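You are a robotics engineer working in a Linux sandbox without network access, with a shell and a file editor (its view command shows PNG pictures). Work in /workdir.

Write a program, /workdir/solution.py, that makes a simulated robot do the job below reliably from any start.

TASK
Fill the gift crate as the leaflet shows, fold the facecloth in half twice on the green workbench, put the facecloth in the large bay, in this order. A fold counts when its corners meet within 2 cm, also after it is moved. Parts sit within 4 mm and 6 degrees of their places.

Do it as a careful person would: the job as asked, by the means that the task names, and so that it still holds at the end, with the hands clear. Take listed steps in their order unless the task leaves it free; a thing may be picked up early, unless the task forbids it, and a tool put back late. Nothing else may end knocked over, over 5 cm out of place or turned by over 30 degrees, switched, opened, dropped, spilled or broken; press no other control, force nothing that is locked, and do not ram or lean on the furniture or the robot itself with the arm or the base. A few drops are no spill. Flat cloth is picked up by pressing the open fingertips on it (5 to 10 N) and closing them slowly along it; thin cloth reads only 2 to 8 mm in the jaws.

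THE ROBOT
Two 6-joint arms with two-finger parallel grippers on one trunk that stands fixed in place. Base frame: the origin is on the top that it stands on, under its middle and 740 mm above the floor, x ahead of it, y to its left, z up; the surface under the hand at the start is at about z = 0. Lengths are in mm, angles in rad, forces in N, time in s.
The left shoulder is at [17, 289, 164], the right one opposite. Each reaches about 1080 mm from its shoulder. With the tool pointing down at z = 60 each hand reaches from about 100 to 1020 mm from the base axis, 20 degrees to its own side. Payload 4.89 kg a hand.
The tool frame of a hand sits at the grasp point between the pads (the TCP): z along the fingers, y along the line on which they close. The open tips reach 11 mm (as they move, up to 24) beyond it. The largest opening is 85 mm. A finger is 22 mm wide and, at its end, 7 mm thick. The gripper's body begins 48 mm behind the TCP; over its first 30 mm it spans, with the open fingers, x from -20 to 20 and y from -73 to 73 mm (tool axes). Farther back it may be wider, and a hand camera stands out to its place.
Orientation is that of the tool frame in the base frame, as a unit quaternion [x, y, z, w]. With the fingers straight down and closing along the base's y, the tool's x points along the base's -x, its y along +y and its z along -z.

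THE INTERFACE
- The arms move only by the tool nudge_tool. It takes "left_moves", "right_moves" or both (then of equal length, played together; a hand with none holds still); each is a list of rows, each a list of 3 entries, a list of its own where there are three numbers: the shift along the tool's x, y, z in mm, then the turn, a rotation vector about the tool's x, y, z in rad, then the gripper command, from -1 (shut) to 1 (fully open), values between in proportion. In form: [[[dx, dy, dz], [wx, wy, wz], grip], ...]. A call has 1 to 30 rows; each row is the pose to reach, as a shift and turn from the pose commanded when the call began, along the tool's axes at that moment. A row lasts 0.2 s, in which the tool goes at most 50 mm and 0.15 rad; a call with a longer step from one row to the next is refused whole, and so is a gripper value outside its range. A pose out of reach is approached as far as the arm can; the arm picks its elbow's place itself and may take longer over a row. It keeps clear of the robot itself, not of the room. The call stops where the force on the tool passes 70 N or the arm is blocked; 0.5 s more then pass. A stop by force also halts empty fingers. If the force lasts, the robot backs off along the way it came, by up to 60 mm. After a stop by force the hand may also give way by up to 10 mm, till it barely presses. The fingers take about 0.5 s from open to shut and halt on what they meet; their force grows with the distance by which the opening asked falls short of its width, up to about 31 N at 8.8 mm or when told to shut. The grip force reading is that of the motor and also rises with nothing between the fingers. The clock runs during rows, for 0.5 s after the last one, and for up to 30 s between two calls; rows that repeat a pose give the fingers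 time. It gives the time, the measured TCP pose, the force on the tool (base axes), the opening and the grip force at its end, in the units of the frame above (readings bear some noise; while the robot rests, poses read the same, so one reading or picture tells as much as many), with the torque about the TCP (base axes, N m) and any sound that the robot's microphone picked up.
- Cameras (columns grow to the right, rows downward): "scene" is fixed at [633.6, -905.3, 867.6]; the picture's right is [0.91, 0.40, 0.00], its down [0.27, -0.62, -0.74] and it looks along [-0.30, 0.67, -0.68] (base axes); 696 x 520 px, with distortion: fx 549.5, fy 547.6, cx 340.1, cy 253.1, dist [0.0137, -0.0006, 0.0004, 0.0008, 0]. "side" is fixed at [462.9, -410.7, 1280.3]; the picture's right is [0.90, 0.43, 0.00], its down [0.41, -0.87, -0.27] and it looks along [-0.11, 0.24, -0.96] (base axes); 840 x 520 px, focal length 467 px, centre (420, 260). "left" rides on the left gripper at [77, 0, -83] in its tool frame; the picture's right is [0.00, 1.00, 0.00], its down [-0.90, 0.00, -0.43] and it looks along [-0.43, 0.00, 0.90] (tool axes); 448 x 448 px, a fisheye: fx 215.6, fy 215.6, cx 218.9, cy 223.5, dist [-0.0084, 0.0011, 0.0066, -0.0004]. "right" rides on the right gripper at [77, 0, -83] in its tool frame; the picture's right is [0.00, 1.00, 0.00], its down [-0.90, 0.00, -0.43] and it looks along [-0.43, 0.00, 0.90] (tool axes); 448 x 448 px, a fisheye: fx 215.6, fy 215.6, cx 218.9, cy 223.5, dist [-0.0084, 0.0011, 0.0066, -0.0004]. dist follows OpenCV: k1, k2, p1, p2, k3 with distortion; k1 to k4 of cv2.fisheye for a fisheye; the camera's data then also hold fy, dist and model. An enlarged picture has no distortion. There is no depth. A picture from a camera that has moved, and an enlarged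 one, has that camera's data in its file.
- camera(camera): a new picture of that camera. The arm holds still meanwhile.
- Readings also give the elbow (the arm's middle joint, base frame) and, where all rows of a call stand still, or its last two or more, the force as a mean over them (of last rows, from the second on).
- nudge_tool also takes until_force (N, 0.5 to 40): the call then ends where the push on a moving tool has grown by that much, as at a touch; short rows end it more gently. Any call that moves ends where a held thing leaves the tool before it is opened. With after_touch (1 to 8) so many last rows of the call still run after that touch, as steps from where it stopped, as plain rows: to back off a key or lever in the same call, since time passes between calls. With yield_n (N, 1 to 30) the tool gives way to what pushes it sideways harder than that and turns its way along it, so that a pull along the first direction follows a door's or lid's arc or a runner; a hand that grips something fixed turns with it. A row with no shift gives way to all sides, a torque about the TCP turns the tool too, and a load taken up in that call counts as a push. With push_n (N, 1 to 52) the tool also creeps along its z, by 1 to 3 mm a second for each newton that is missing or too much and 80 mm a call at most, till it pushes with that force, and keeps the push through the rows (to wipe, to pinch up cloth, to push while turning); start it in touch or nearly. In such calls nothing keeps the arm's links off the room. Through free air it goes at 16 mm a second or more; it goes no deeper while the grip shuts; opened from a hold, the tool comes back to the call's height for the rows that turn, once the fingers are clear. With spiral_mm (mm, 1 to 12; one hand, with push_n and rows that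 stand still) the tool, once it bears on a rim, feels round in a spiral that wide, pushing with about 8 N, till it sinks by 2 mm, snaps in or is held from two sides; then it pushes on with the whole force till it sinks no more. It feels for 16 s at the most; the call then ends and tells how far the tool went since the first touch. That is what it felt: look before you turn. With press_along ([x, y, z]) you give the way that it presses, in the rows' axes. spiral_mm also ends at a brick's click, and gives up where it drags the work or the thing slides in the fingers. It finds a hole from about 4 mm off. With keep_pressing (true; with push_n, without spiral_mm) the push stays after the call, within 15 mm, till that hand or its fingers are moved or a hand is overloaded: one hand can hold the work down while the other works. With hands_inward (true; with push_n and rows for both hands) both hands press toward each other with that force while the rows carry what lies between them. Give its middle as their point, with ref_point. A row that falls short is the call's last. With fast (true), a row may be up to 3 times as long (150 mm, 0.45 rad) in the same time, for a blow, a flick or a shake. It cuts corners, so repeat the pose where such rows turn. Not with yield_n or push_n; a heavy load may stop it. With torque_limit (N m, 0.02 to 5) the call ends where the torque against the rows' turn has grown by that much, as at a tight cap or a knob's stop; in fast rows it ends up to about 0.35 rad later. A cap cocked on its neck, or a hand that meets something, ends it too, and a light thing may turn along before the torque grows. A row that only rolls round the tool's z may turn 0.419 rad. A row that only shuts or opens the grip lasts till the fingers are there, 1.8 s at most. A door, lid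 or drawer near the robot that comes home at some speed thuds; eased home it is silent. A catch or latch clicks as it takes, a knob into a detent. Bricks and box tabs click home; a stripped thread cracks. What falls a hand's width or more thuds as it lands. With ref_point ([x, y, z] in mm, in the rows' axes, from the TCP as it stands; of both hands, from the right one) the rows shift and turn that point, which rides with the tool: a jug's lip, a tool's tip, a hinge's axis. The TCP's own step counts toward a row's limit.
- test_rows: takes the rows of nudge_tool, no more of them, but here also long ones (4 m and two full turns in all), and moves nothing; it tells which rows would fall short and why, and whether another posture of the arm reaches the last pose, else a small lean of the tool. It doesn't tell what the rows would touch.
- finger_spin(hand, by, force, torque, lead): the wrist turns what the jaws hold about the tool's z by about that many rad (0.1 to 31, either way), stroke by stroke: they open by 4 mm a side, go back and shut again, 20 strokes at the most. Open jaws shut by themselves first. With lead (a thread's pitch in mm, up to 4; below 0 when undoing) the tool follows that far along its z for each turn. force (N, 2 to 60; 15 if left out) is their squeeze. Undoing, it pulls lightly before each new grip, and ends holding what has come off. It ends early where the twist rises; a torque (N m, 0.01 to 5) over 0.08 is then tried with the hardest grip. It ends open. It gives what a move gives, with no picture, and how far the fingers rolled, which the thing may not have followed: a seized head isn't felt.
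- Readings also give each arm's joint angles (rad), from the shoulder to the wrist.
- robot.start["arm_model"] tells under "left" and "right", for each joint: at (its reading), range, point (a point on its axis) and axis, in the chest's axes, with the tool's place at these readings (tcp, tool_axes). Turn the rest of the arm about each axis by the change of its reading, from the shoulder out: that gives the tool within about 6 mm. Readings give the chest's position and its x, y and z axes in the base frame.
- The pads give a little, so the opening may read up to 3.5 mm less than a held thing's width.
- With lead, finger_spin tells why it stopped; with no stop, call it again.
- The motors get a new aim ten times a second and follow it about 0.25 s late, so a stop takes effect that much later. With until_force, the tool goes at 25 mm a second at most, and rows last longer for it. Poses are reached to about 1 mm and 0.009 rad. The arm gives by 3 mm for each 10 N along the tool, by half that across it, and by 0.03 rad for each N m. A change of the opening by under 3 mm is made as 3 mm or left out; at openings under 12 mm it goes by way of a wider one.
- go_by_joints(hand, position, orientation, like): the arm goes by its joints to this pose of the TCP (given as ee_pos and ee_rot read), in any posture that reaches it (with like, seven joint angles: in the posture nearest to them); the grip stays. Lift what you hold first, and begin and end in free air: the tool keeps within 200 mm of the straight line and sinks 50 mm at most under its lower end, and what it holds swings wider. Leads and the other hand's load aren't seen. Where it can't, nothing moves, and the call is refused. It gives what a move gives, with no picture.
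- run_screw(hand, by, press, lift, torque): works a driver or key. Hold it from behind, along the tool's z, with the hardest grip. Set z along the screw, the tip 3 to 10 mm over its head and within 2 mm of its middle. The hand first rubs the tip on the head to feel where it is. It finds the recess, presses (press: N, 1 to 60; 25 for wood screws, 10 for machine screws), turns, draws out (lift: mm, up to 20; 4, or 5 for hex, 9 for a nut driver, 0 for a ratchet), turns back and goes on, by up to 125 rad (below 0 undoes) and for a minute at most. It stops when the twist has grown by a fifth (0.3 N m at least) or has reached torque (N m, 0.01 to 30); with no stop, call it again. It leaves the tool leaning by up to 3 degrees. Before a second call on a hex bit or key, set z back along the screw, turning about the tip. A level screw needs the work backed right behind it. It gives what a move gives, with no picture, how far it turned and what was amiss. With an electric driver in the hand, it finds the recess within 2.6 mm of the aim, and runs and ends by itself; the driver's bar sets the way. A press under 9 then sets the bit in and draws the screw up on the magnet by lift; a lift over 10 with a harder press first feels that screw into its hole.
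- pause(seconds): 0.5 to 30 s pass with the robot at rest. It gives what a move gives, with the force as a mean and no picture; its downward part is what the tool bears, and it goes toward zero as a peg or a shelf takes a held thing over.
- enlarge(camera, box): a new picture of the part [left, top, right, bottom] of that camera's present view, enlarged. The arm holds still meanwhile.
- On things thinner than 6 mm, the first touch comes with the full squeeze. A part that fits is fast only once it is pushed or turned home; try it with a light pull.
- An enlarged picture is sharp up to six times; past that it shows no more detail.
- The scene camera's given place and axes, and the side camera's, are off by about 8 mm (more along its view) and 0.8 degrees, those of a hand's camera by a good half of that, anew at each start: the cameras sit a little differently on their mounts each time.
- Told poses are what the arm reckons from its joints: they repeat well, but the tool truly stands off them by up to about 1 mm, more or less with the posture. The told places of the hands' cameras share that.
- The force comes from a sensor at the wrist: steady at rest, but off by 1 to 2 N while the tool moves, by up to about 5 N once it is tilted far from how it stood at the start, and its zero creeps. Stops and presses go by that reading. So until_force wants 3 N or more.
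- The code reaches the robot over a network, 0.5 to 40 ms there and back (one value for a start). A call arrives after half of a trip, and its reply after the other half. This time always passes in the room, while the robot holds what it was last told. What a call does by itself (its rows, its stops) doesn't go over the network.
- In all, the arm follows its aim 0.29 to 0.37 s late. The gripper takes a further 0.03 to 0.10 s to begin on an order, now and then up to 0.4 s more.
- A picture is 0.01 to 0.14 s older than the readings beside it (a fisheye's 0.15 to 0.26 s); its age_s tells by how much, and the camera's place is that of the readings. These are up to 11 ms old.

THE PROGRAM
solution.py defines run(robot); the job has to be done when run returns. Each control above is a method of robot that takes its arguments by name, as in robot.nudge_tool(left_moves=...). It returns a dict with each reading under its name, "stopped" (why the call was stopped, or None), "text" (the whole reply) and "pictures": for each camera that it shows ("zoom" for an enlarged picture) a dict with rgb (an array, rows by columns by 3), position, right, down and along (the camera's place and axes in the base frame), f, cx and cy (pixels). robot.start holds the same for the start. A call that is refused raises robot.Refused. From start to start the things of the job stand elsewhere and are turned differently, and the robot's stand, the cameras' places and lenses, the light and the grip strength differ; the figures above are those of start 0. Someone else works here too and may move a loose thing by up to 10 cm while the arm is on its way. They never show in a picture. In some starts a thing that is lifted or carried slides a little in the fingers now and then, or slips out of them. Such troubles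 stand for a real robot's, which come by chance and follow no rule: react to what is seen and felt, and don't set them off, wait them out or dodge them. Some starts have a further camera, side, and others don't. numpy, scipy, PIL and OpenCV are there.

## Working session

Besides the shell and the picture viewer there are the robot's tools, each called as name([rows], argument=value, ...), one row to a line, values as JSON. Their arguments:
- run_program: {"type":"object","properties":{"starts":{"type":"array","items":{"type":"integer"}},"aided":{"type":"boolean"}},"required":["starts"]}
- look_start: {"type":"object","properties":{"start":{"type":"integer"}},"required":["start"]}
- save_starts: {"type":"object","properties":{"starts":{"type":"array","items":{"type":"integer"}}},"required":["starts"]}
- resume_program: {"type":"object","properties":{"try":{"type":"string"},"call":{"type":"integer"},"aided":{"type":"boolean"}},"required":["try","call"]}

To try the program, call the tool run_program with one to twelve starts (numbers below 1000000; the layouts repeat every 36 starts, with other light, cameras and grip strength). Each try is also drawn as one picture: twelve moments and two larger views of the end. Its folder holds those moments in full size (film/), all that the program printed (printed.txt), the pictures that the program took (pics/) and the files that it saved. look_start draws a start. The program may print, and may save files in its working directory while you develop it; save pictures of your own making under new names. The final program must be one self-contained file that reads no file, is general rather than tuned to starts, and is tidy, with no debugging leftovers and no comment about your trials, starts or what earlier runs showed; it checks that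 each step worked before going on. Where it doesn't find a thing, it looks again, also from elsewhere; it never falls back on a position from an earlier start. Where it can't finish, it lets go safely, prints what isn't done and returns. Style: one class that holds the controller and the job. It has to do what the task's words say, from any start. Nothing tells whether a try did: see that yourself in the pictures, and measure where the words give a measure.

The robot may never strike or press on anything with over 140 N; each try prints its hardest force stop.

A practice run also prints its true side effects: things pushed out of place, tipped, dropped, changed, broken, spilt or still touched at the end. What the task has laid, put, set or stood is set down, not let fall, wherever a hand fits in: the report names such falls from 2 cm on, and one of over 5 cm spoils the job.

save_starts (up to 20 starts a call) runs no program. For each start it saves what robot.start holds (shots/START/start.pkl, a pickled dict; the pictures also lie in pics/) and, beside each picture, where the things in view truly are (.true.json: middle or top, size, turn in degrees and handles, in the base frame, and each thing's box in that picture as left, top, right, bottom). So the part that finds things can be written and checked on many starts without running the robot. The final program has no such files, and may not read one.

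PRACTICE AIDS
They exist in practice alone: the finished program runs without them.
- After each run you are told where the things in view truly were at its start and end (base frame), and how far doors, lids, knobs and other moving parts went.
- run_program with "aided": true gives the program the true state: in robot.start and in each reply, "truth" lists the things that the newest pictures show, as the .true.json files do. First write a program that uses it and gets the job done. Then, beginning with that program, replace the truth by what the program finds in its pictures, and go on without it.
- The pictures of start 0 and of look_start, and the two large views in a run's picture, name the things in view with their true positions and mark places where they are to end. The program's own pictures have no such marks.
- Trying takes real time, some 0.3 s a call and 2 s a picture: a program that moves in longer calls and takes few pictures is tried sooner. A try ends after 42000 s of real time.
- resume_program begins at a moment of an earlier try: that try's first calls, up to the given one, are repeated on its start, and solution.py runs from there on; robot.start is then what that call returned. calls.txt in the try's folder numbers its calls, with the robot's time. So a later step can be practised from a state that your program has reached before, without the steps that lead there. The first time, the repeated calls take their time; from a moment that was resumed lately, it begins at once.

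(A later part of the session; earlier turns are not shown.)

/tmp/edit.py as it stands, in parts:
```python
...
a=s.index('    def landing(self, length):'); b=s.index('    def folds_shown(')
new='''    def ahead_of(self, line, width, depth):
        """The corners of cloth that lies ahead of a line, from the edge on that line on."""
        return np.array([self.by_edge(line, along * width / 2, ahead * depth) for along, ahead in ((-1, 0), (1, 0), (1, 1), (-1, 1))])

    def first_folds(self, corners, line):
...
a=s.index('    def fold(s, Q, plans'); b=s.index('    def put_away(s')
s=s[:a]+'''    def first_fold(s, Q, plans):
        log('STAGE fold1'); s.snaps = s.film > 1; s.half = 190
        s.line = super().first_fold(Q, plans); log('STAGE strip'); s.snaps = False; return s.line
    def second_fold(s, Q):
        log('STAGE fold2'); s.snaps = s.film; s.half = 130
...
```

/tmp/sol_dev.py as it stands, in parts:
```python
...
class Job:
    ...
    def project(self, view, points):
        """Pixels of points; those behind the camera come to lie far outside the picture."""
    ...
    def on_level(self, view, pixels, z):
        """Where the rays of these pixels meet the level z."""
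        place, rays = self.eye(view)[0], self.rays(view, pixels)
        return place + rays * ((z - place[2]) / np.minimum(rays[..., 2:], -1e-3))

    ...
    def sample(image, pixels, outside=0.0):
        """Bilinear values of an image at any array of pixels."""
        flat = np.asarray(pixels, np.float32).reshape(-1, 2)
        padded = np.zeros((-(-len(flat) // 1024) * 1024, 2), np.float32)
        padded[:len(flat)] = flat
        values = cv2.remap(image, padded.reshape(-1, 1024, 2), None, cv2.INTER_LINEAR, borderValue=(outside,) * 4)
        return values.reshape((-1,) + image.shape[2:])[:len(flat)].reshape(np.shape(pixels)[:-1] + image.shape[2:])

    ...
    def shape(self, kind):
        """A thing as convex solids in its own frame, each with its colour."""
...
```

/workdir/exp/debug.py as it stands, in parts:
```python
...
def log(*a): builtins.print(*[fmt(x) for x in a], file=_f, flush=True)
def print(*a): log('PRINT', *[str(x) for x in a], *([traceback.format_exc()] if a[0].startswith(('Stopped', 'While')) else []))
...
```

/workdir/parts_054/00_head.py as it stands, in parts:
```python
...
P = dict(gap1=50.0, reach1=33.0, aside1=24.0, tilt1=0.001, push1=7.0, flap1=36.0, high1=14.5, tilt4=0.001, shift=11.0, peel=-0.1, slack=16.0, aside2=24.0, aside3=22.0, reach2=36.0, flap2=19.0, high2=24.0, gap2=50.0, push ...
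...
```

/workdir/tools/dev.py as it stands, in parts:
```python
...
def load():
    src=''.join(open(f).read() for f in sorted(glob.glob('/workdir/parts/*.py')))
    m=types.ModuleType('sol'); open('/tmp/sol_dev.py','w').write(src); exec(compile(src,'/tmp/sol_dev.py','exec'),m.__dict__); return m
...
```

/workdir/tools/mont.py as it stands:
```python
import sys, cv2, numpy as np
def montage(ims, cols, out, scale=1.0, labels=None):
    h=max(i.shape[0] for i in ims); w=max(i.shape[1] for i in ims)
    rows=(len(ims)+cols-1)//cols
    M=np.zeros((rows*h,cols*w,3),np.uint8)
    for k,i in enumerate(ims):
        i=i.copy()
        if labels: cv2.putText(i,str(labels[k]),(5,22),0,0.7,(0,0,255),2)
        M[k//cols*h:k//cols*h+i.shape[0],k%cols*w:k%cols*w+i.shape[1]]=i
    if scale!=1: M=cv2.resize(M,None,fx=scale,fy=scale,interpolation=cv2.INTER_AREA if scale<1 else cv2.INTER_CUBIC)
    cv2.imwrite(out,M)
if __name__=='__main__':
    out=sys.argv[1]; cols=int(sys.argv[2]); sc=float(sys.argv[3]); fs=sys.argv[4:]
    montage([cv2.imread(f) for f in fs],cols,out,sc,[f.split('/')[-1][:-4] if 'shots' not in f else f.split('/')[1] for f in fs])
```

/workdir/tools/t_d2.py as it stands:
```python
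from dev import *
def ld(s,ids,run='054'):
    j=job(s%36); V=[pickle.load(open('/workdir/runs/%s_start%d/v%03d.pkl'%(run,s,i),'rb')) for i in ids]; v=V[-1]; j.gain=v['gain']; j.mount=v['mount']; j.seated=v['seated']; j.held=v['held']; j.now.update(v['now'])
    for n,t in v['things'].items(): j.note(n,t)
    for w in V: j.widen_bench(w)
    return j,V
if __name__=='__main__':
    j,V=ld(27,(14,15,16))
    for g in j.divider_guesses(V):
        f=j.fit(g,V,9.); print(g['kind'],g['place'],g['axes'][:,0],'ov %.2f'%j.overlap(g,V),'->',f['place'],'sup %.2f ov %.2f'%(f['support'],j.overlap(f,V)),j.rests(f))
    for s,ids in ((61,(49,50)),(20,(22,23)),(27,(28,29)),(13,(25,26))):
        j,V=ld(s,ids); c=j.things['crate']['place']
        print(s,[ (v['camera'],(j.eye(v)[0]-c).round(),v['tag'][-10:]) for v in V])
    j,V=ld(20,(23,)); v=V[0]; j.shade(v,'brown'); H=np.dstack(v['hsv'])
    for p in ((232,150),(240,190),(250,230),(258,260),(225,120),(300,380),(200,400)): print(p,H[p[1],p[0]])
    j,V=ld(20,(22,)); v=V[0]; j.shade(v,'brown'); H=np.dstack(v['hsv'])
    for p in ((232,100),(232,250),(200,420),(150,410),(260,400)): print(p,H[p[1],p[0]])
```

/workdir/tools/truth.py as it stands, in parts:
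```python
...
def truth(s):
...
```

```bash
cd /workdir; sed -n 331,710p parts/40_cloth.py
```

```text
        self.lead(stances[:-3], 12.0)
        self.set_gap(list(stances[0]), RELEASE_GAP, rows=3)
        self.lead(stances[-3:], 12.0)

    def spread_path(self, width, shorter=0.0):
        """Stations that hang the cloth over the far end of the lane and draw it down along that."""
        length = CLOTH_SIDE - PINCH_INSET - PINCH_GAP / 2
        path = ((shorter - 25.0, length + 50.0), (shorter - 20.0, length + 8.0), (0.42 * length + shorter / 2, 0.8 * length), (0.75 * length, 0.52 * length),
                (length - 12.0, 55.0), (length + 10.0, 25.0), (length + 30.0, 50.0), (length + 30.0, 110.0))
        return [self.lane_station(self.lane, width, CLOTH_SIDE / 2 + 6.0 - along, height) for along, height in path]

    def spread_plans(self, pairs, peel):
        """Plans to lift the cloth by the edge between a pair of tips and to hang it over the lane, from where it can be drawn down."""
        wide = CLOTH_SIDE - 2 * PINCH_ASIDE
        inset, creep, tilt = (HEM_REACH - PINCH_GAP / 2, PINCH_GAP / 2, -0.08) if peel else (PINCH_INSET, 0.0, 0.0)
        for (first, second), crossed in itertools.product(pairs, (1, -1)):
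            places = (self.pinch_place(first, 1, inset), self.pinch_place(second, -1, inset))
            width = np.linalg.norm(places[0][0] - places[1][0])
            across = crossed * (places[1][0] - places[0][0]) @ self.heading(self.lane[2] + np.pi / 2) / width
            grips = dict(zip(HANDS[::-crossed], places))
            inward = np.cross(UP, places[1][0] - places[0][0])
            start = [{hand: (grips[hand][0] + UP * height, grips[hand][1], self.lean_to(inward, tilt)) for hand in HANDS} for height in (0.0, 90.0)]
            for along, shorter in ((0.0, 0.0), (70.0, 50.0)) if across > -0.5 and self.plan_lead(start) else ():
                hanging = [self.lane_station(self.lane, apart, along, wide + 30.0) for apart in (width, wide)]
                stances = self.plan_lead(start + hanging + self.spread_path(wide, shorter))
                if stances and all(self.cloth_room(hand, pose) > 2.0 for hand, pose in self.moved(stances[0], creep * self.unit(inward)).items()):
                    yield {"stances": stances, "along": along, "width": width, "inward": inward}
                    break

    def spread(self, pairs, peel):
        """Lift the cloth by an edge, pull that straight and draw the cloth down in the lane.

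        A pinch takes all layers. To peel, one fingertip rests on the uppermost layer while the other pushes its edge up against it.
        """
        plan = self.begin_lead(self.spread_plans(pairs, peel), PINCH_GAP)
        self.touch(plan["stances"][0])
        if peel:
            self.work_jaws(HANDS, 0.0, plan["inward"], push_n=PINCH_FORCE)
        else:
            self.set_gap(HANDS, 0.0, rows=5, push_n=PINCH_FORCE)
        self.carry(plan["stances"][1:2])
        self.carry(plan["stances"][2:3])
        across, pose, wide = self.heading(self.lane[2] + np.pi / 2), self.pose("left"), CLOTH_SIDE - 2 * PINCH_ASIDE
        self.move("left", self.shifted(pose, (wide + 45.0 - plan["width"]) * across), step=5.0, until_force=4.0)
        width = plan["width"] + (self.pose("left") - pose)[:3] @ across - 6.0
        hanging = [self.lane_station(self.lane, width, plan["along"], wide + 30.0)]
        plans = (self.plan_lead(hanging + self.spread_path(width, shorter), holding=True) for shorter in (0.0, 30.0, 60.0, 100.0))
        stances = next((stances for stances in plans if stances and self.in_reach(stances)), None)
        if stances is None:
            raise RuntimeError("the hands cannot draw the facecloth down")
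        self.lead(stances[:-2])
        self.set_gap(HANDS, PINCH_GAP, rows=2)
        self.lead(stances[-2:])
        self.cloth, self.peeled = self.by_edge(self.lane, 0.0, CLOTH_SIDE / 2), peel

    def into_lane(self, outline, outward):
        """Ways that draw a tip of the cloth across the lane, for the tip that is farthest out in a direction first; the last takes an edge."""
        middle = self.by_edge(self.lane, 0.0, CLOTH_SIDE / 2)
        starts = [np.r_[tip["point"][:2], self.bearing(tip["sides"][1] + tip["sides"][-1]) - np.pi / 2]
                  for tip in sorted(self.cloth_tips(outline), key=lambda tip: -tip["point"] @ outward)]
        for start, beyond in itertools.product(starts + [self.edge(self.facing(outline, outline.mean(axis=0) - middle))], (140.0, 70.0, 0.0)):
            yield start, self.moved_edge(np.r_[middle[:2], start[2]], 0.0, beyond)

    def tug_plans(self, ways):
        for start, end in ways:
            rise = 1.0 if self.crate_depth(self.by_edge(start)[None], CRATE_HALF[:2]) > 0.0 else 0.0
            path = [(start, 12.0, 13.0 * rise), (start, 12.0, 90.0 + 30.0 * rise), (start, 60.0, 85.0 + 60.0 * rise),
                    (self.blend(start, end, 0.6), 0.0, 120.0 + 60.0 * rise), *self.release_path(end, 0.0, 25.0)]
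            for stances in itertools.islice(self.steady_leads([self.station({"left": 0.0}, *stop) for stop in path]), 1):
                yield {"stances": stances, "inward": self.heading(start[2] + np.pi / 2)}

    def tug(self, ways):
        """The left hand peels the cloth up at an edge and draws that over the rest to another line."""
        plan = self.begin_lead(self.tug_plans(ways), PINCH_GAP)
        self.touch(plan["stances"][0])
        self.work_jaws(["left"], 0.0, plan["inward"], push_n=6.0)
        self.carry(plan["stances"][2:4], 18.0)
        self.lay_down(plan["stances"][4:])
        self.cloth = self.by_edge(self.lane, 0.0, CLOTH_SIDE / 2)

    def let_cloth_go(self):
        """Set the cloth down on the bare bench, wherever the hands have got to with it, and take them off it."""
        poses = {hand: self.pose(hand) for hand in HANDS if self.gap[hand] == 0.0}
        if poses:
            way = self.by_edge(self.lane, 0.0, CLOTH_SIDE / 2) - np.mean(list(poses.values()), axis=0)[:3]
            for share in (0.0, 0.3, 0.6, 1.0):
                low = {hand: self.at(pose[:3] + share * way, 55.0, pose[5]) for hand, pose in poses.items()}
                if all(self.clearance(hand, pose) > 10.0 for hand, pose in low.items()):
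                    break
            self.drive({hand: [self.at(low[hand], max(pose[2], 120.0), pose[5], pose[3:5]), low[hand]] for hand, pose in poses.items()}, step=22.0)
            self.set_gap(list(poses), PINCH_GAP, rows=2)
        for hand in HANDS:
            if self.pose(hand)[2] < 130.0:
                self.move(hand, self.at(self.pose(hand), 150.0, self.pose(hand)[5]), step=25.0)

    def corner_near(self, view, guess, outward, level=4.0):
        """The outermost point of the cloth in a level direction, near a guess; None if no corner is seen there."""
        span = np.arange(-55.0, 56.0)
        points = guess + np.stack(np.broadcast_arrays(span[:, None], span[None, :], level), axis=-1)
        pink = ndimage.binary_opening(self.sample(self.shade(view, "pink"), self.project(view, points)) > 0.5, np.ones((3, 3)))
        labels = ndimage.label(pink)[0]
        pink &= labels == np.bincount(labels[pink], minlength=1).argmax()
        if not 0.02 < pink.mean() < 0.75:
            return None
        corner = points[pink][np.argsort(points[pink] @ outward)[-8:]].mean(axis=0) * [1.0, 1.0, 0.0]
        return corner if np.abs(corner - guess).max() < 50.0 and self.visible(view, corner + self.patch(0.0, 8.0, 8.0)).all() else None

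    def top_corner(self, view, corner, ways, level):
        """The corner of the uppermost layer near a corner whose sides run these ways: going outward, the light first drops at its edges."""
        span, offsets, slopes = np.arange(-40.0, 90.0, 0.5), np.arange(-35.0, 45.0, 0.5), np.linspace(-0.3, 0.3, 21)
        points = corner + UP * level + span[:, None, None] * ways[0] + span[None, :, None] * ways[1]
        cloth = ndimage.binary_closing(self.shade(view, "pink") > 0.3, np.ones((7, 7)))
        light = np.log(self.sample((view["rgb"][..., 0] * (0.6 + 0.4 * cloth)).astype(np.float32), self.project(view, points)) + 8.0)
        light[~self.visible(view, points)] = np.nan
        drops = [np.nan_to_num(ndimage.gaussian_filter(image, (1.7, 2.0), order=(1, 0))) for image in (light, light.T)]
        found = np.zeros(2)
        for run in (np.arange(26.0, 50.0), np.arange(8.0, 34.0), np.arange(4.0, 24.0)):
            edges = []
            for drop, begin in zip(drops, found[::-1]):
                lines = np.broadcast_arrays(begin + run, offsets[:, None, None] + slopes[:, None] * (run - run.mean()))
                strengths = np.percentile(self.sample(drop, 2.0 * (np.stack(lines, axis=-1) - span[0])), 35, axis=2)
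                best = strengths.max(axis=1)
                peaks = np.flatnonzero((best == ndimage.maximum_filter1d(best, 9)) & (best > 0.016))
                if not len(peaks):
                    return None
                edges.append(offsets[peaks[-1]] - slopes[strengths[peaks[-1]].argmax()] * min(run.mean(), 400.0 / run.mean()))
            found = np.array(edges)
        return corner + found @ ways

    def see_corner(self, corners, number, level):
        """A corner of the folded cloth from close above: that of its uppermost layer, and then those that stand out farthest."""
        corner, ways = corners[number], np.array([self.unit(corners[(number + step) % 4] - corners[number]) for step in (1, -1)])
        eyes = [corner + inward * ways.sum(axis=0) + UP * height for height in (225.0, 275.0) for inward in (0.0, 25.0, -25.0)]
        for view in self.look_from("left", eyes, self.patch(corner + 10.0 * ways.sum(axis=0), 75.0, 75.0), 0.0):
            found = [self.top_corner(view, corner, ways, 1.5 * level + 3.0)]
            found += [self.corner_near(view, corner, -self.heading(angle)[:2] @ ways, level) for angle in (0.4, np.pi / 4, np.pi / 2 - 0.4)]
            if all(point is not None for point in found):
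                return np.array(found)
        self.cloth = None
        raise RuntimeError("the facecloth does not lie as it did")

    def see_ends(self, hands, ends, level, within):
        """The ends of an edge of the cloth, as these hands see them near where they are expected; one that is hidden goes by the other."""
        edge, shifts = self.edge(ends), []
        for hand, end, sign in zip(hands, ends, (-1.0, 1.0)):
            found = self.corner_near(self.look(hand, end, 60.0), end, self.by_edge(edge, sign, -1.0) - self.by_edge(edge), level)
            shifts.append(None if found is None or np.linalg.norm(found - end) > within else found - end)
        self.report("ends", ends, shifts)
        seen = [shift for shift in shifts if shift is not None]
        if not seen:
            self.cloth = None
            raise RuntimeError("the facecloth does not lie as it did")
        return ends + [seen[0] if shift is None else shift for shift in shifts]

    def ahead_of(self, line, width, depth):
        """The corners of cloth that lies ahead of a line, from the edge on that line on."""
        return np.array([self.by_edge(line, along * width / 2, ahead * depth) for along, ahead in ((-1, 0), (1, 0), (1, 1), (-1, 1))])

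    def free_hem(self, outline):
        """The ends of the far hem, if the cloth is spread and that hem lies free; else None. A hem that was peeled up must have fallen flat again."""
        if self.share(outline) > (0.955 if self.peeled else 0.64):
            for first, second in itertools.permutations([tip for tip in self.cloth_tips(outline) if tip["merit"] > -0.45], 2):
                hem, run = second["point"] - first["point"], 2.0 * ((second["index"] - first["index"]) % len(outline))
                if CLOTH_SIDE - 15.0 < np.linalg.norm(hem) and run < CLOTH_SIDE + 16.0 and self.unit(hem) @ self.heading(self.lane[2] + np.pi / 2) > 0.85:
                    return np.array([first["point"], second["point"]])
        return None

    def hem_stations(self, stops, slack=0.0):
        half = (CLOTH_SIDE - slack) / 2 - PINCH_ASIDE - 1.0
        return [self.station({"left": -half, "right": half}, *stop) for stop in stops]

    def return_path(self, hem):
        """Stations that bring the held hem back onto the lower one."""
        line = self.moved_edge(hem, -HEM_SHIFT)
        return self.hem_stations([(line, 115.0, 88.0), (line, HEM_FLAP + 20.0, 50.0), *self.release_path(line, HEM_FLAP, 14.5, -1.0)], HEM_SLACK)

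    def return_stances(self, ends):
        stances = self.plan_lead(self.return_path(self.edge(ends)), holding=True)
        if stances is None:
            raise RuntimeError("the hands cannot lay the hem down")
        return stances

    def landing_path(self, line):
        """Stations that lay the lower half of the hanging cloth down from a line."""
        hanging = CLOTH_SIDE - HEM_REACH - 5.0
        return self.hem_stations([(line, ahead, hanging + rise) for ahead, rise in ((-8.0, 50.0), (-10.0, 6.0), (90.0, -38.0), (140.0, -95.0), (145.0, -145.0))])

    def first_folds(self, ends):
        """Plans to lift the cloth by the hem between these ends, lay its lower half down from a line and bring the hem back to that."""
        start, reach, half = self.edge(ends[::-1]), PINCH_GAP / 2 - HEM_REACH, np.linalg.norm(ends[1] - ends[0]) / 2 - PINCH_ASIDE
        for line in self.strips:
            path = [(start, reach, 0.0), (start, reach, 90.0), (self.blend(start, line, 0.33), -10.0, 190.0), (self.blend(start, line, 0.67), -10.0, 270.0)]
            stances = self.plan_lead([self.station({"left": -half, "right": half}, *stop) for stop in path] + self.landing_path(line) + self.return_path(line))
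            if stances:
                yield {"stances": stances, "line": line}

    def land(self, line, stances):
        """Lay the lower half of the hanging cloth down until its hem lies straight, near enough to a line; gives that hem's ends."""
        aim = line
        for _ in range(4):
            self.carry(stances, 18.0)
            ends = self.see_ends(HANDS, self.ahead_of(line, CLOTH_SIDE, 0.0)[:2], 4.0, 48.0)
            if np.linalg.norm(ends[1] - ends[0]) > CLOTH_SIDE - 14.0 and self.strip_fits(self.edge(ends)):
                return ends
            aim = aim + np.clip(line - self.edge(ends), -15.0, 15.0) * [1.0, 1.0, 0.0]
            stances = self.plan_lead(self.landing_path(aim)[2::-2] + self.landing_path(aim)[1:], holding=True) or []
            if not stances:
                break
        raise RuntimeError("the lower hem does not come to lie as it should")

    def first_fold(self, ends):
        """Fold the cloth to a strip; gives the ends of its lower hem."""
        plan = self.begin_lead(self.first_folds(ends), PINCH_GAP)
        stances = plan["stances"]
        shifts = self.see_ends(HANDS[::-1], ends, 4.0, 16.0) - ends
        self.touch({hand: self.shifted(stances[0][hand], shift) for hand, shift in zip(HANDS[::-1], shifts)})
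        self.work_jaws(HANDS, 0.0, self.heading(self.edge(ends)[2] + np.pi / 2), push_n=PINCH_FORCE)
        self.carry(stances[1:2])
        self.carry(stances[2:5])
        lower = self.land(plan["line"], stances[5:9])
        self.carry(self.return_stances(lower)[:2], 14.0)
        lower = self.see_ends(HANDS, lower, 4.0, 14.0)
        self.lay_down(self.return_stances(lower)[1:])
        self.cloth = self.by_edge(self.edge(lower), 0.0, CLOTH_SIDE / 4)
        return lower

    def second_folds(self, corners):
        """Plans to lead the far end of the strip in an arc onto its near end. Its hems run from the first corner to the second."""
        width = np.linalg.norm(corners[2] + corners[3] - corners[0] - corners[1]) / 2
        goal, start = (self.moved_edge(np.r_[end[:2], self.bearing(corners[1] - corners[0]) + np.pi / 2], width / 2) for end in corners[:2])
        offsets, reach = {"left": width / 2 - PINCH_ASIDE + 2.0, "right": PINCH_ASIDE - width / 2}, STRIP_REACH - PINCH_GAP / 2
        path = [(start, reach, 0.0), (start, reach, 80.0), (start, STRIP_REACH + 20.0, 45.0), (start, 95.0, 88.0), (start, 155.0, 106.0),
                (start, 215.0, 90.0), (goal, -STRIP_FLAP - 20.0, 58.0), *self.release_path(goal, -STRIP_FLAP, 24.0)]
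        for stances in itertools.islice(self.steady_leads([self.station(offsets, *stop, LAYERS_TILT) for stop in path]), 2):
            yield {"stances": stances, "start": start}

    def second_fold(self, corners):
        """Fold the strip in half. If the hand at the hems has got only one of them, the end is laid back, which gives False."""
        plan, inward = self.begin_lead(self.second_folds(corners), PINCH_GAP), self.unit(corners[0] - corners[1])
        stances = plan["stances"]
        self.see_ends(("right", "left"), corners[1:3], 8.0, 25.0)
        self.touch(stances[0])
        self.work_jaws(HANDS, 0.0, inward, push_n=PINCH_FORCE)
        self.lead(stances[2:4], 16.0)
        if self.opening("right") < TWO_LAYERS or self.opening("left") < 1.0:
            back = self.release_path(plan["start"], PINCH_GAP / 2 - 2.0, 15.0, -1.0)
            self.lay_down([stances[2]] + [self.moved(stances[0], ahead * inward + height * UP) for _, ahead, height in back])
            return False
        self.carry(stances[4:7], 16.0)
        self.lay_down(stances[7:])
        self.cloth = (3.0 * (corners[0] + corners[3]) + corners[1] + corners[2]) / 8.0
        return True

    def facing(self, outline, way):
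        """The corners of the cloth, beginning with those of the edge that faces a way."""
        corners = self.rectangle(outline)[0]
        return np.roll(corners, -np.argmax((corners + np.roll(corners, -1, axis=0)) @ way), axis=0)

    def as_tips(self, first, second):
        """The ends of a straight edge as a pair of tips."""
        along = self.unit(second - first)
        return tuple({"point": point, "sides": {1: along, -1: -along}, "angle": np.pi / 2} for point in (first, second))

    def fold_twice(self, hem, allowed):
        """Make both folds and give the corners of the folded cloth, those of the second crease first.

        Where the cloth's own corners lie farther apart than allowed, or will after the second fold, it is spread again, which gives None.
        """
        lower = self.first_fold(hem)
        along = self.unit(lower[1] - lower[0])
        ahead = np.cross(UP, along)
        for last in (False, False, False, True):
            outline = self.see_cloth(level=8.0)
            corners = self.facing(outline, -ahead)
            seen = np.array([self.see_corner(corners, number, 8.0) for number in (0, 1)])
            upper = seen[:, 0]
            apart = max(np.linalg.norm(upper - lower + np.outer([0.0, HEM_SHIFT + HEM_SLACK / 2], along), axis=1))
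            strayed = max(cdist(points, [points[0], end]).min(axis=1).max() for points, end in zip(seen, lower))
            self.report("strip", lower, upper, apart, strayed)
            if last or self.share(outline) < 0.465 or not self.accept("strip", max(apart, 1.5 * strayed), allowed):
                self.spread([self.as_tips(*upper)], peel=True)
                return None
            if self.second_fold(np.r_[lower + np.outer((upper - lower) @ ahead / 2, ahead), corners[2:]]):
                break
        outline = self.see_cloth(level=15.0)
        corners = self.facing(outline, along)
        points = np.r_[self.see_corner(corners, 3, 15.0), lower[:1], upper[:1]]
        self.report("packet", points, cdist(points, points).max())
        if not self.accept("packet", cdist(points, points).max(), allowed + 13.0):
            self.tug(self.into_lane(outline, -along - ahead))
            return None
        return corners

    def accept(self, stage, apart, allowed):
        return apart <= allowed

    def fold_cloth(self):
        """Spread the cloth until a hem lies free, and fold it twice. Gives the corners of the folded cloth, those of the second crease first."""
        allowed, failures, heaps = 16.5, 0, 0
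        for attempt in range(36):
            try:
                outline = self.see_cloth()
                hem = None if failures else self.free_hem(outline)
                on_crate = self.crate_depth(outline, CRATE_HALF[:2]).max() > 10.0
                heaps = heaps + 1 if self.share(outline) < 0.6 else 0
                if hem is not None:
                    heaps = 1
                    corners = self.fold_twice(hem, allowed)
                    if corners is not None:
                        return corners
                    allowed += 0.75 if allowed < 20.0 else 3.0
                elif failures % 3 == 2 or on_crate or heaps % 6 == 5:
                    self.tug(self.into_lane(outline, self.heading(2.4 * attempt * (not on_crate) - np.pi / 2)))
                else:
                    pairs, skipped = self.neighbours(outline)[:5], max(heaps - 2, 0) // 2 % 3
                    self.spread(pairs[skipped:] + pairs[:skipped], peel=heaps > 0 and heaps % 2 == 0)
                failures = 0
            except RuntimeError as trouble:
                print("Trying again:", trouble)
                failures += 1
                self.let_cloth_go()
        raise RuntimeError("the facecloth could not be folded neatly")

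    def put_away_plans(self, corners):
        """Plans to take the folded cloth by the crease between its first two corners and trail it over the left wall into the large bay."""
        crate, start = self.things["crate"], self.moved_edge(self.edge(corners), 0.0, PACKET_REACH)
        wall = np.r_[self.placed(crate, [LARGE_BAY[0], CRATE_HALF[1], 0.0])[:2], self.bearing(crate["axes"][:, 0])]
        entry, open_place = self.moved_edge(wall, 0.0, 65.0), self.moved_edge(start, 0.0, -PACKET_GAP / 2)
        path = [(open_place, 0.0, 0.0), (open_place, 0.0, 90.0), (start, -8.0, 28.0), (self.blend(start, entry, 0.5), 0.0, 30.0), (entry, 0.0, 36.0),
                (wall, 30.0, 64.0), (wall, -20.0, 66.0), (wall, -65.0, 52.0), (wall, -105.0, 36.0),
                (wall, -145.0, CRATE_FLOOR + 23.0), (wall, -152.0, CRATE_FLOOR + 37.0), (wall, -152.0, 120.0)]
        for hand in HANDS:
            stations = [self.station({hand: 0.0}, *stop, LAYERS_TILT) for stop in path]
            yield from ({"stances": stances} for stances in itertools.islice(self.steady_leads(stations), 3))

    def put_away(self, corners):
        """The inner fingertip holds the folded cloth down while the outer one turns its crease up against it; then it is trailed into the bay."""
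        stances = self.begin_lead(self.put_away_plans(corners), PACKET_GAP)["stances"]
        hand, = stances[0]
        self.see_ends((hand, hand), corners[:2], 15.0, 16.0)
        self.touch(stances[0])
        self.work_jaws([hand], 0.0, self.heading(self.edge(corners)[2] + np.pi / 2), push_n=16.0)
        self.carry(stances[2:5], 14.0)
        self.carry(stances[5:9], 12.0)
        self.carry(stances[9:10], 12.0)
        self.set_gap(hand, 44.0, rows=3)
        self.lead(stances[10:], 16.0)
        self.cloth = self.placed(self.things["crate"], [LARGE_BAY[0], 0.0, 0.0]) * [1.0, 1.0, 0.0]

    def crate_depth(self, points, half, middle=0.0):
        """How far points lie inside a rectangle in the crate."""
        crate = self.things["crate"]
        return (half - np.abs(((points - crate["place"]) @ crate["axes"])[:, :2] - [middle, 0.0])).min(axis=1)

    def place_cloth(self, corners, allowed):
        """Put the folded cloth into the large bay. True if it is then seen there with its corners no farther apart than allowed."""
        for _ in range(3):
            try:
                self.find_crate_again("left")
                self.put_away(corners)
            except RuntimeError as trouble:
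                print("Trying again:", trouble)
                self.let_cloth_go()
            outline = self.see_cloth(level=16.0)
            if self.rectangle(outline)[1] < 0.82 or not 0.19 < self.share(outline) < 0.32:
                return False
            if self.crate_depth(outline, LARGE_BAY[1:], LARGE_BAY[0]).min() > -5.0:
                corners = self.facing(outline, -self.things["crate"]["axes"][:, 1])
                try:
                    seen = self.see_corner(corners, 3, CRATE_FLOOR + 15.0)
                except RuntimeError:
                    return self.rectangle(outline)[1] > 0.86
                self.report("bay", seen, cdist(seen, seen).max())
                return self.accept("bay", cdist(seen, seen).max(), allowed)
            if self.crate_depth(outline, CRATE_HALF[:2]).max() > 0.0:
                return False
            corners = self.facing(outline, corners[0] - corners[3])
        return False
```

```bash
cd /workdir; cat exp/debug.py | sed -n '/^class Cl/,$p' | cut -c1-330; for s in 16 27; do echo == $s; grep -n -E "STAGE|^ *(strip|packet|bay)|opening|OPEN|lifted" runs/055_start$s/log.txt | cut -c1-250 | head -50; done
```

```text
class Cl(Dbg):
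    k = 0; snaps = False; until = 1e9; folds = 0; packets = 0
    def snap(s, tag):
        if s.snaps:
            for h in HANDS:
                p, A = s.tool(h)
                if p[2] > 130 or s.parked(h): continue
                v = Job.look(s, h, [p + 10 * A[:, 2], p + 70 * A[:, 2]], 45.0); s.k += 1; cv2.imwrite('hand%02d_%s%s.jpg' % (s.k, h[0], tag), v['rgb'][:, :, ::-1])
            s.cl('snap ' + tag)
    def own(s):
        return next((t['own_corners'] for t in s.th('facecloth') if 'own_corners' in t), None)
    def cl(s, tag):
        for t in s.th('facecloth'): log('CLOTH', tag, 'v%d' % s.n, 'call', s.calls, 't', s.now['time_s'], str(np.array(t['own_corners']).astype(int).tolist()).replace(' ', ''), t['lies_open'], t['top_z'])
        for t in s.th('leaflet'):
            if np.linalg.norm(np.subtract(getattr(s, 'leaf', t['centre']), t['centre'])) > 2: log('LEAFLET MOVED', s.leaf, t['centre'])
            s.leaf = t['centre']
    def lead(s, stances, step=22.0):
        super().lead(stances, step); log('  lead', s.calls, *[x for h in stances[0] for x in (s.pose(h), s.now[h + '_force'], s.opening(h))])
        if s.gap['left'] < 30: s.snap('lead')
    def work_jaws(s, hands, *a, **k):
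        super().work_jaws(hands, *a, **k); log('  jaws', s.calls, *[x for h in hands for x in (s.pose(h), s.now[h + '_force'], s.opening(h))])
    def see_cloth(s, *a, **k):
        if s.now['time_s'] > s.until: raise TimeoutError('time')
        o = super().see_cloth(*a, **k); s.cl('see'); Q, fill = s.rectangle(o); log('RECT', Q[:, :2].round(), np.linalg.norm(Q - np.roll(Q, -1, 0), axis=1), fill, s.share(o)); s.save(); return o
    def report(s, kind, *a):
        import json
        log('REPORT', json.dumps(dict(kind=kind, v=s.n, call=s.calls, t=s.now['time_s'], own=s.own(), data=a, P={k: globals()[k] for k in s.shown}, yaw=s.bearing(s.things['crate']['axes'][:, 0])), default=lambda x: np.round(x, 1).tolist()))
    shown = ()
    def make_room_to_fold(s): super().make_room_to_fold(); log('LANE', s.lane, s.strips); s.leaf = None; del s.leaf
    def spread(s, pairs, peel): log('STAGE', 'peel' if peel else 'spread', s.calls); super().spread(pairs, peel)
    def tug(s, ways): log('STAGE', 'tug', s.calls); super().tug(ways)
    def first_fold(s, Q): log('STAGE fold1', s.calls); s.folds += 1; return super().first_fold(Q)
    def second_fold(s, Q): log('STAGE fold2', s.calls); s.packets += 1; return super().second_fold(Q)
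    def put_away(s, Q): log('STAGE away', s.calls); super().put_away(Q)
    def in_reach(s, st):
        r = super().in_reach(st)
        if not r: log('PRINT out of reach')
        return r
== 16
300:STAGE spread 425
312:STAGE fold1 441
316:STAGE tug 443
325:STAGE spread 453
337:STAGE spread 471
349:STAGE fold1 486
366:STAGE fold2 513
375:STAGE back 525
379:STAGE fold2 532
388:STAGE back 544
392:STAGE peel 551
404:STAGE fold1 566
421:STAGE fold2 593
430:STAGE back 605
434:STAGE fold2 612
449:STAGE away 632
463:STAGE tug 649
472:STAGE peel 663
484:STAGE spread 679
496:STAGE peel 696
508:STAGE spread 711
520:STAGE fold1 726
537:STAGE fold2 753
546:STAGE back 765
550:STAGE fold2 772
559:STAGE back 784
563:STAGE fold2 791
572:STAGE back 803
== 27
277:STAGE spread 417
289:STAGE spread 437
301:STAGE tug 454
310:STAGE spread 464
322:STAGE peel 480
334:STAGE spread 495
346:STAGE peel 510
357:STAGE spread 525
369:STAGE fold1 541
386:STAGE fold2 568
395:STAGE back 580
399:STAGE fold2 587
414:STAGE away 607
428:STAGE tug 626
438:STAGE peel 640
450:STAGE spread 656
462:STAGE peel 673
474:STAGE tug 691
483:STAGE peel 702
495:STAGE spread 719
507:STAGE peel 737
519:STAGE spread 752
```

```bash
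cd /workdir; for s in 61 21 10 18 1 31 28 27 16; do echo "== $s $(grep KEY runs/055_start$s/log.txt)"; awk '/STAGE fold2/{f=1} f&&/jaws/{print "   jaws", $0; next} f&&/lead/&&g{print "   ", $0; f=0; g=0} f&&/jaws/{g=1}' runs/055_start$s/log.txt > /dev/null; python3 - $s <<'E'
import sys,re
L=open('/workdir/runs/055_start%s/log.txt'%sys.argv[1]).read().split('\n')
for i,l in enumerate(L):
    if l.startswith('STAGE fold2'):
        j=next(k for k in range(i,len(L)) if 'jaws' in L[k])
        op=lambda l:re.findall(r'\] ([0-9.]+)(?: \[|$)',l)
        nxt=next(x for x in L[i+1:] if x.startswith(('STAGE','END')))
        own=next((x for x in L[j:] if x.startswith('CLOTH')),'')
        print('  ',l,op(L[j]),op(L[j+1]),nxt, own[own.find('[['):][:90])
E
done
```

```text
== 61 KEY 4
   STAGE fold2 433 ['7.2', '6.4'] ['4.9', '5.5'] STAGE back 445 [[514,174,21],[273,326,14],[275,321,3],[524,175,3]] 0.51 21.0
   STAGE fold2 512 ['7.2', '6.1'] ['7.2', '6.1'] STAGE away 532 [[244,328,12],[250,326,8],[254,321,3],[254,322,25]] 0.27 33.0
== 21 KEY 8
   STAGE fold2 455 ['8.8', '8.8'] ['8.8', '7.9'] STAGE back 467 [[524,149,19],[262,251,15],[264,246,3],[544,153,3]] 0.51 20.0
   STAGE fold2 474 ['8.4', '8.4'] ['8.4', '7.9'] STAGE away 494 [[258,248,12],[264,248,7],[267,244,3],[264,257,30]] 0.27 33.0
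== 10 KEY 8
   STAGE fold2 519 ['11.9', '4.1'] ['11.6', '4.1'] STAGE back 531 [[539,195,5],[271,301,3],[270,305,14],[534,206,18]] 0.51 23.0
   STAGE fold2 598 ['8.4', '8.7'] ['8.4', '7.5'] STAGE away 618 [[275,317,14],[278,316,9],[282,311,3],[279,320,27]] 0.27 33.0
== 18 KEY 8
   STAGE fold2 477 ['6.0', '7.6'] ['5.6', '7.2'] STAGE back 489 [[566,190,4],[289,299,4],[292,314,9],[550,197,17]] 0.52 18.0
   STAGE fold2 496 ['6.0', '7.2'] ['6.0', '6.8'] STAGE away 516 [[300,311,21],[285,302,4],[288,318,9],[288,311,15]] 0.28 32.0
== 1 KEY 4
   STAGE fold2 522 ['7.7', '7.7'] ['7.2', '3.1'] STAGE back 534 [[276,298,4],[274,302,14],[539,193,13],[545,193,6]] 0.51 23.0
   STAGE fold2 541 ['7.7', '6.7'] ['7.7', '6.5'] STAGE away 561 [[276,297,3],[273,300,10],[272,303,15],[287,302,26]] 0.27 41.0
== 31 KEY 8
   STAGE fold2 535 ['8.0', '8.0'] ['8.0', '7.6'] STAGE back 547 [[543,198,17],[264,266,14],[268,262,3],[552,201,4]] 0.51 18.0
   STAGE fold2 554 ['8.8', '7.6'] ['8.8', '7.2'] STAGE away 574 [[257,268,13],[260,266,8],[265,264,3],[265,270,26]] 0.27 33.0
== 28 KEY 6
   STAGE fold2 356 ['11.6', '8.4'] ['11.6', '7.5'] STAGE back 368 [[530,204,15],[295,363,14],[298,357,3],[548,202,3]] 0.52 19.0
   STAGE fold2 375 ['10.4', '8.1'] ['9.9', '7.2'] STAGE away 395 [[291,366,14],[290,367,8],[294,361,3],[297,369,30]] 0.27 32.0
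== 27 KEY 5
   STAGE fold2 568 ['7.6', '4.4'] ['7.2', '4.4'] STAGE back 580 [[270,250,8],[272,257,3],[549,201,10],[546,199,22]] 0.49 22.0
   STAGE fold2 587 ['6.8', '7.2'] ['6.8', '6.0'] STAGE away 607 [[262,252,9],[266,258,3],[278,252,24],[257,259,12]] 0.27 38.0
== 16 KEY 5
   STAGE fold2 513 ['7.6', '3.6'] ['4.3', '3.6'] STAGE back 525 [[539,175,13],[550,181,4],[276,282,6],[272,287,15]] 0.51 23.0
   STAGE fold2 532 ['7.6', '6.8'] ['4.3', '3.6'] STAGE back 544 [[542,178,12],[556,185,5],[276,281,6],[272,287,15]] 0.51 22.0
   STAGE fold2 593 ['8.8', '4.0'] ['8.4', '4.0'] STAGE back 605 [[561,192,5],[544,187,9],[281,295,18],[286,287,6]] 0.51 21.0
   STAGE fold2 612 ['7.9', '7.6'] ['7.9', '7.2'] STAGE away 632 [[286,295,27],[276,293,15],[280,291,10],[287,285,4]] 0.27 39.0
   STAGE fold2 753 ['7.9', '7.9'] ['7.9', '4.3'] STAGE back 765 [[277,289,18],[278,281,3],[550,183,3],[547,183,16]] 0.51 21.0
   STAGE fold2 772 ['7.6', '6.8'] ['7.6', '3.6'] STAGE back 784 [[277,288,18],[278,281,3],[550,185,3],[548,183,19]] 0.51 21.0
   STAGE fold2 791 ['6.5', '7.6'] ['6.5', '3.6'] STAGE back 803 
```

```bash
cd /workdir; grep -B8 "PRINT Stopped" runs/055_start36/log.txt | cut -c1-260; grep -E "SHORT" runs/055_start*/log.txt | cut -c1-420 | head -8; sed -n 1,90p parts/27_find.py
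```

```text
> slide_leaflet call 376 t 521.8 [238.0, -214.83, 0.0]
  = False
 note v139 leaflet leaflet@[238.0, -284.8, 0.0] z[0.0, 0.0, 1.0] yaw0.0 sup0.76 TRUE [206.0, 16.0, 133.0] yaw 78.0 tilt 0
 note v139 leaflet leaflet@[200.4, 16.9, 0.0] z[0.0, 0.0, 1.0] yaw-12.8 sup0.76 TRUE [206.0, 16.0, 133.0] yaw 78.0 tilt 0
> slide_leaflet call 376 t 521.8 [238.0, -284.83, 0.0]
   shut [176.8, 115.1, 265.3, -0.11, -0.49, -1.79] 3.2 [-0.4, -0.7, -1.6]
SHORT 382 left hand out of reach, approached as far as the arm can: row 1 (row 1: the arm would meet the other arm; short by 10.0 mm and 0.0 rad) [192.0, -135.8, 265.5, 0.01, -0.49, -1.57] [489.6, -375.8, 421.8, -0.0, 0.0, 0.01]
SHORT 384 left hand out of reach, approached as far as the arm can: row 1 (row 1: the arm would meet the other arm; short by 20.0 mm and 0.0 rad) [192.0, -135.7, 265.1, 0.01, -0.49, -1.57] [489.6, -375.8, 421.8, -0.0, 0.0, 0.01]
PRINT Stopped: the left arm was stopped: it cannot get there Traceback (most recent call last):
runs/055_start16/log.txt:SHORT 413 left hand out of reach, approached as far as the arm can: row 24 (row 24: the arm would meet the other arm; short by 11.0 mm and 0.0 rad) [193.6, -244.5, 262.7, -0.52, -0.45, -1.7] [485.7, -462.9, 420.5, -0.0, 0.0, -0.0]
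runs/055_start36/log.txt:SHORT 382 left hand out of reach, approached as far as the arm can: row 1 (row 1: the arm would meet the other arm; short by 10.0 mm and 0.0 rad) [192.0, -135.8, 265.5, 0.01, -0.49, -1.57] [489.6, -375.8, 421.8, -0.0, 0.0, 0.01]
runs/055_start36/log.txt:SHORT 384 left hand out of reach, approached as far as the arm can: row 1 (row 1: the arm would meet the other arm; short by 20.0 mm and 0.0 rad) [192.0, -135.7, 265.1, 0.01, -0.49, -1.57] [489.6, -375.8, 421.8, -0.0, 0.0, 0.01]

    # ------------------------------------------------------------------ finding things

    def evidence(self, views, points, colour):
        """How well points match a colour, as a mean over the views; nan where none shows them."""
        total, count = 0.0, 0.0
        for view in views:
            seen = self.visible(view, points)
            total = total + seen * self.sample(self.shade(view, colour), self.project(view, points))
            count = count + seen
        return np.where(count > 0, total / np.maximum(count, 1), np.nan)

    def search_level(self, kind, views, region, probes):
        """The best level pose of a large thing, by probes (points, colour, weight) on and around it."""
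        places = np.array(list(itertools.product(np.arange(*region[0], 16.0), np.arange(*region[1], 16.0), [0.0])))
        found = []
        for yaw in np.arange(-0.6, 0.61, 0.1):
            axes = self.turn(UP * yaw)
            scores = sum(weight * np.nan_to_num(self.evidence(views, places[:, None] + points @ axes.T, colour), nan=0.4).mean(axis=1)
                         for points, colour, weight in probes)
            found.append((scores.max(), self.thing(kind, places[scores.argmax()], axes)))
        found.sort(key=lambda entry: -entry[0])
        return max((self.fit(thing, views, 24.0, SLACK_COARSE) for _, thing in found[:3]), key=lambda thing: thing["support"])

    def find_crate(self, views):
        ring = np.array([[x, y, 0.0] for x in np.linspace(-1, 1, 5) for y in np.linspace(-1, 1, 5) if max(abs(x), abs(y)) == 1])
        probes = [(ring * 113.0 + UP * 40.0, "wood", 1.0), (ring * 60.0, "wood", 0.5), (ring * 145.0 + UP * 30.0, "wood", -1.0)]
        return self.search_level("crate", views, ((330.0, 720.0), (-330.0, 260.0)), probes)

    def find_leaflet(self, views):
        (front, _), (back, top) = LEAFLET_FACE
        across, rise = np.linspace(-195.0, 195.0, 9), np.linspace(0.03, 0.95, 5)

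        def face(spots):
            return np.array([[front + (back - front) * share, y, top * share] for y, share in spots])

        inside = face([(y, share) for y in across for share in rise[[0, -1]]] + [(y, share) for y in across[[0, -1]] for share in rise])
        beside = face([(y, share) for y in (-230.0, 230.0) for share in rise / 2])
        before = np.array([[front + 14.0, y, 0.0] for y in across])
        probes = [(inside, "white", 1.0), (inside, "bench", -1.0), (beside, "bench", 0.7), (before, "bench", 0.7)]
        return self.search_level("leaflet", views, ((60.0, 400.0), (-330.0, 260.0)), probes)

    def blobs(self, view, colour, least, most):
        """Patches of a colour over the bench, of an area between these: their pixels, the largest first."""
        mask = cv2.morphologyEx((self.shade(view, colour) > 0.5).astype(np.uint8), cv2.MORPH_CLOSE, np.ones((3, 3)))
        count, labels, stats, _ = cv2.connectedComponentsWithStats(mask)
        found = []
        for label in sorted(range(1, count), key=lambda label: -stats[label, 4])[:12]:
            pixels = np.argwhere(labels == label)[:, ::-1]
            point = self.on_level(view, pixels.mean(axis=0), 25.0)
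            area = len(pixels) * ((point - self.eye(view)[0]) @ view["axes"][:, 2] / view["f"][0])**2
            if least < area < most and 80.0 < point[0] < 860.0 and abs(point[1]) < 780.0:
                found.append(pixels)
        return found

    def overlap(self, thing, views):
        """How well a thing's colours fill its outlines and stop at them, from -1 to 1."""
        inside, around = [], []
        for view in views:
            for points, colour in self.shape(thing["kind"]):
                middle = points.mean(axis=0)
                own, normals = self.silhouette(view, thing, points)
                own, normals = (values[self.visible(view, self.placed(thing, own))] for values in (own, normals))
                if len(own):
                    shade = self.shade(view, colour)
                    inside.append(self.sample(shade, self.project(view, self.placed(thing, middle + 0.7 * (own - middle)))))
                    if colour != "white":
                        around.append(self.sample(shade, self.project(view, self.placed(thing, own)) + 4.0 * normals))
        if not around:
            return -1.0
        return float(np.concatenate(inside).mean() - np.concatenate(around).mean())

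    def find_bottle(self, kind, views):
        """The bottle of a colour, standing or lying; None if the views don't show it."""
        radius, shoulder, _, _, height = BOTTLES[kind]
        standing, lying = [], []
        for view in views:
            for pixels in self.blobs(view, kind, 100.0, 9000.0)[:3]:
                for z, flip in itertools.product(np.linspace(0.0, shoulder + 8.0, 6), (0.0, np.pi)):
                    place = self.on_level(view, pixels.mean(axis=0), z + flip / np.pi * (height - shoulder))
                    standing.append(self.thing(kind, [*place[:2], height / 2 + 3.0], self.turn([flip, 0.0, 0.0])))
                for yaw, z in itertools.product(np.arange(0.0, 2 * np.pi, np.pi / 8), (radius + 3.0, radius + CRATE_RIM)):
                    axes = self.turn(UP * yaw) @ self.turn([0.0, np.pi / 2, 0.0])
                    place = self.on_level(view, pixels.mean(axis=0), z) + axes[:, 2] * (height - shoulder) * 0.4
                    lying.append(self.thing(kind, place, axes))
        fits = [self.fit(guess, views, 12.0) for guesses in (standing, lying)
                for guess in sorted(guesses, key=lambda guess: -self.overlap(guess, views))[:4]]
        return max((thing for thing in fits if thing["support"] > 0.45 and self.rests(thing)),
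                   key=lambda thing: thing["support"] + 0.5 * self.overlap(thing, views), default=None)
```

```bash
cd /workdir/tools; cat truth.py | head -20; cat > t_rack.py <<'E'
from dev import *
import json
for s in range(0,36,3):
    T={}
    for f in glob.glob('/workdir/shots/%d/pics/*.true.json'%s)+glob.glob('/workdir/shots/%d/*.true.json'%s):
        d=json.load(open(f)); d=d['things'] if isinstance(d,dict) else d
        for t in d: T[(t['name'],tuple(t['centre']))]=t
    L=[t for t in T.values() if 'long' in t['name']][0]; c=np.array(L['centre'])
    print(s,L['yaw'],[(t['name'][:5],(np.array(t['centre'])-c).astype(int).tolist(),t.get('yaw')) for t in T.values() if 'short' in t['name'] or 'board' in t['name'] or 'rack' in t['name'] or 'tray' in t['name']])
print([ (t['name'],t.get('size')) for t in T.values()])
E
python3 t_rack.py; cat > t_h.py <<'E'
from t_d2 import *
for s,i,px in ((38,83,[(823-480,72),(884-480,78),(814-480,136),(872-480,140),(561-480,263),(617-480,270),(550-480,375),(607-480,380)]),(28,78,[(722-480,836-480),(772-480,846-480),(708-480,892-480),(760-480,903-480),(577-480,728-480),(563-480,790-480)])):
    j,V=ld(s,(i,),'055'); v=V[0]; k=v['rgb'].shape[0]/480
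    print(j.on_level(v,np.array(px)*k,16.)[:,:2].round(1).tolist())
E
python3 t_h.py; grep -m2 "note.*long" ../runs/055_start38/log.txt | cut -c1-200;  grep -m2 "note.*long" ../runs/055_start28/log.txt | cut -c1-200
```

```text
import json,pickle
def truth(s):
    T={}
    for c in ['scene','side','left','right']:
        try: J=json.load(open(f'/workdir/shots/{s}/pics/000_{c}.true.json'))['things']
        except: continue
        for i,t in enumerate(J):
            T[(t['name'],str(t.get('centre',t.get('top'))))]=t
    d={}
    for k,t in T.items(): d.setdefault(t['name'],[]).append(t)
    return d
def start(s): return pickle.load(open(f'/workdir/shots/{s}/start.pkl','rb'))
[[446.2, -227.6], [458.3, -227.1], [446.8, -240.3], [458.6, -239.5], [397.4, -275.1], [409.6, -275.1], [396.6, -303.2], [409.8, -302.7]]
[[588.9, -192.1], [588.3, -180.5], [604.1, -191.0], [603.7, -178.6], [571.9, -229.0], [587.3, -228.8]]
     note v16 long 0 long@[501.8, -232.1, 18.0] z[0.0, -0.0, 1.0] yaw179.6 sup0.77 TRUE [500.0, -233.0, 26.0] yaw 180.0 tilt 0
       note v17 long 0 long@[501.5, -233.6, 26.0] z[-0.0, 0.0, 1.0] yaw179.6 sup0.73 TRUE [500.0, -233.0, 26.0] yaw 180.0 tilt 0
     note v16 long 0 long@[550.4, -181.8, 18.0] z[0.0, 0.0, 1.0] yaw179.8 sup0.76 TRUE [550.0, -183.0, 26.0] yaw 180.0 tilt 0
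       note v20 long 0 long@[550.1, -182.4, 26.0] z[-0.0, 0.0, 1.0] yaw179.8 sup0.72 TRUE [550.0, -183.0, 26.0] yaw 180.0 tilt 0Traceback (most recent call last):
  File "/workdir/tools/t_rack.py", line 7, in <module>
    for t in d: T[(t['name'],tuple(t['centre']))]=t
                                   ~^^^^^^^^^^
KeyError: 'centre'
```

```bash
cd /workdir/tools; cat > t_rack.py <<'E'
from dev import *
for s in range(0,36,3):
    T=truth(s); L=T['long divider'][0]; c=np.array(L['centre'])
    print(s,L['yaw'],[((np.array(t['centre'])-c).astype(int).tolist()[:2]) for t in T['short divider']],[(n,(np.array(t[0]['top'])-c).tolist(),t[0].get('size'),t[0].get('yaw')) for n,t in T.items() if 'top' in t[0] and 'bench' not in n])
E
python3 t_rack.py | cut -c1-260
```

```text
0 -179.0 [[41, -48], [-25, -48], [-91, -48], [-157, -48]] [('large bay', [-16.0, 192.0, -21.0], [242.0, 184.0], 90.0)]
3 180.0 [[99, -57], [33, -57], [-33, -57], [-99, -57]] [('large bay', [36.0, 172.0, -21.0], [242.0, 184.0], 86.0)]
6 180.0 [[99, -57], [33, -57], [-33, -57], [-99, -57]] [('large bay', [31.0, 177.0, -21.0], [242.0, 184.0], 86.0)]
9 3.0 [[116, -89], [50, -89], [-16, -90], [-82, -90]] [('large bay', [43.0, 150.0, -8.0], [242.0, 184.0], 93.0)]
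12 87.0 [[-67, -140], [-133, -140], [-199, -140], [-265, -140]] [('large bay', [-145.0, 113.0, -13.0], [242.0, 184.0], 90.0)]
15 180.0 [[99, -57], [33, -57], [-33, -57], [-99, -57]] [('large bay', [28.0, 200.0, -21.0], [242.0, 184.0], 92.0)]
18 180.0 [[99, -57], [33, -57], [-33, -57], [-99, -57]] [('large bay', [38.0, 192.0, -21.0], [242.0, 184.0], 95.0)]
21 180.0 [[99, -57], [33, -57], [-33, -57], [-99, -57]] [('large bay', [23.0, 176.0, -21.0], [242.0, 184.0], 91.0)]
24 180.0 [[99, -57], [33, -57], [-33, -57], [-99, -57]] [('large bay', [17.0, 173.0, -21.0], [242.0, 184.0], 90.0)]
27 180.0 [[99, -57], [33, -57], [-33, -57], [-99, -57]] [('large bay', [43.0, 186.0, -21.0], [242.0, 184.0], 79.0)]
30 180.0 [[99, -57], [33, -57], [-33, -57], [-99, -57]] [('large bay', [17.0, 173.0, -21.0], [242.0, 184.0], 90.0)]
33 86.0 [[-72, 121], [-138, 121], [-204, 121], [-270, 121]] [('large bay', [-130.0, 378.0, -13.0], [242.0, 184.0], 94.0)]
```

```bash
cd /workdir/tools; cat > t_rack.py <<'E'
from t_d2 import *
for s in range(36):
    T=truth(s); P=np.array([t['centre'] for t in T['short divider']])
    if len(P)!=4 or np.ptp(P[:,1])>2 or abs(np.ptp(P[:,0])-198)>2 or max(t['tilt'] for t in T['short divider'])>9: print(s,P.tolist(),[t['tilt'] for t in T['short divider']])
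j,V=ld(28,(78,),'055'); v=V[0]; k=v['rgb'].shape[0]/480
print(j.on_level(v,np.array([(929-480,2),(761-480,478)])*k,8.)[:,:2].round(1).tolist())
j,V=ld(38,(82,),'055'); v=V[0]; k=v['rgb'].shape[0]/480
print(j.on_level(v,np.array([(478,100),(388,478),(440,2)])*k,8.)[:,:2].round(1).tolist())
for s in (28,38):
    j,V=ld(s,(14,15,16),'055')
    for v in V:
        g=np.stack(np.meshgrid(np.arange(250,800,2.),np.arange(-520,-100,2.),[8.],indexing='ij'),-1)[:,:,0]
        im=j.sample(v['rgb'].astype(np.float32),j.project(v,g)).astype(np.uint8)[:,:,::-1]
        cv2.imwrite('/tmp/b%d_%d.png'%(s,v['id']),cv2.resize(im,None,fx=2,fy=2))
cv2.imwrite('../view/a.png',np.hstack([cv2.imread('/tmp/b%d_%d.png'%k) for k in ((28,14),(28,15),(38,15))]))
E
python3 t_rack.py | cut -c1-260
```

```text
[[504.6, -174.2], [624.7, -171.4]]
[[385.3, -219.7], [483.1, -220.3], [367.4, -234.3]]
```

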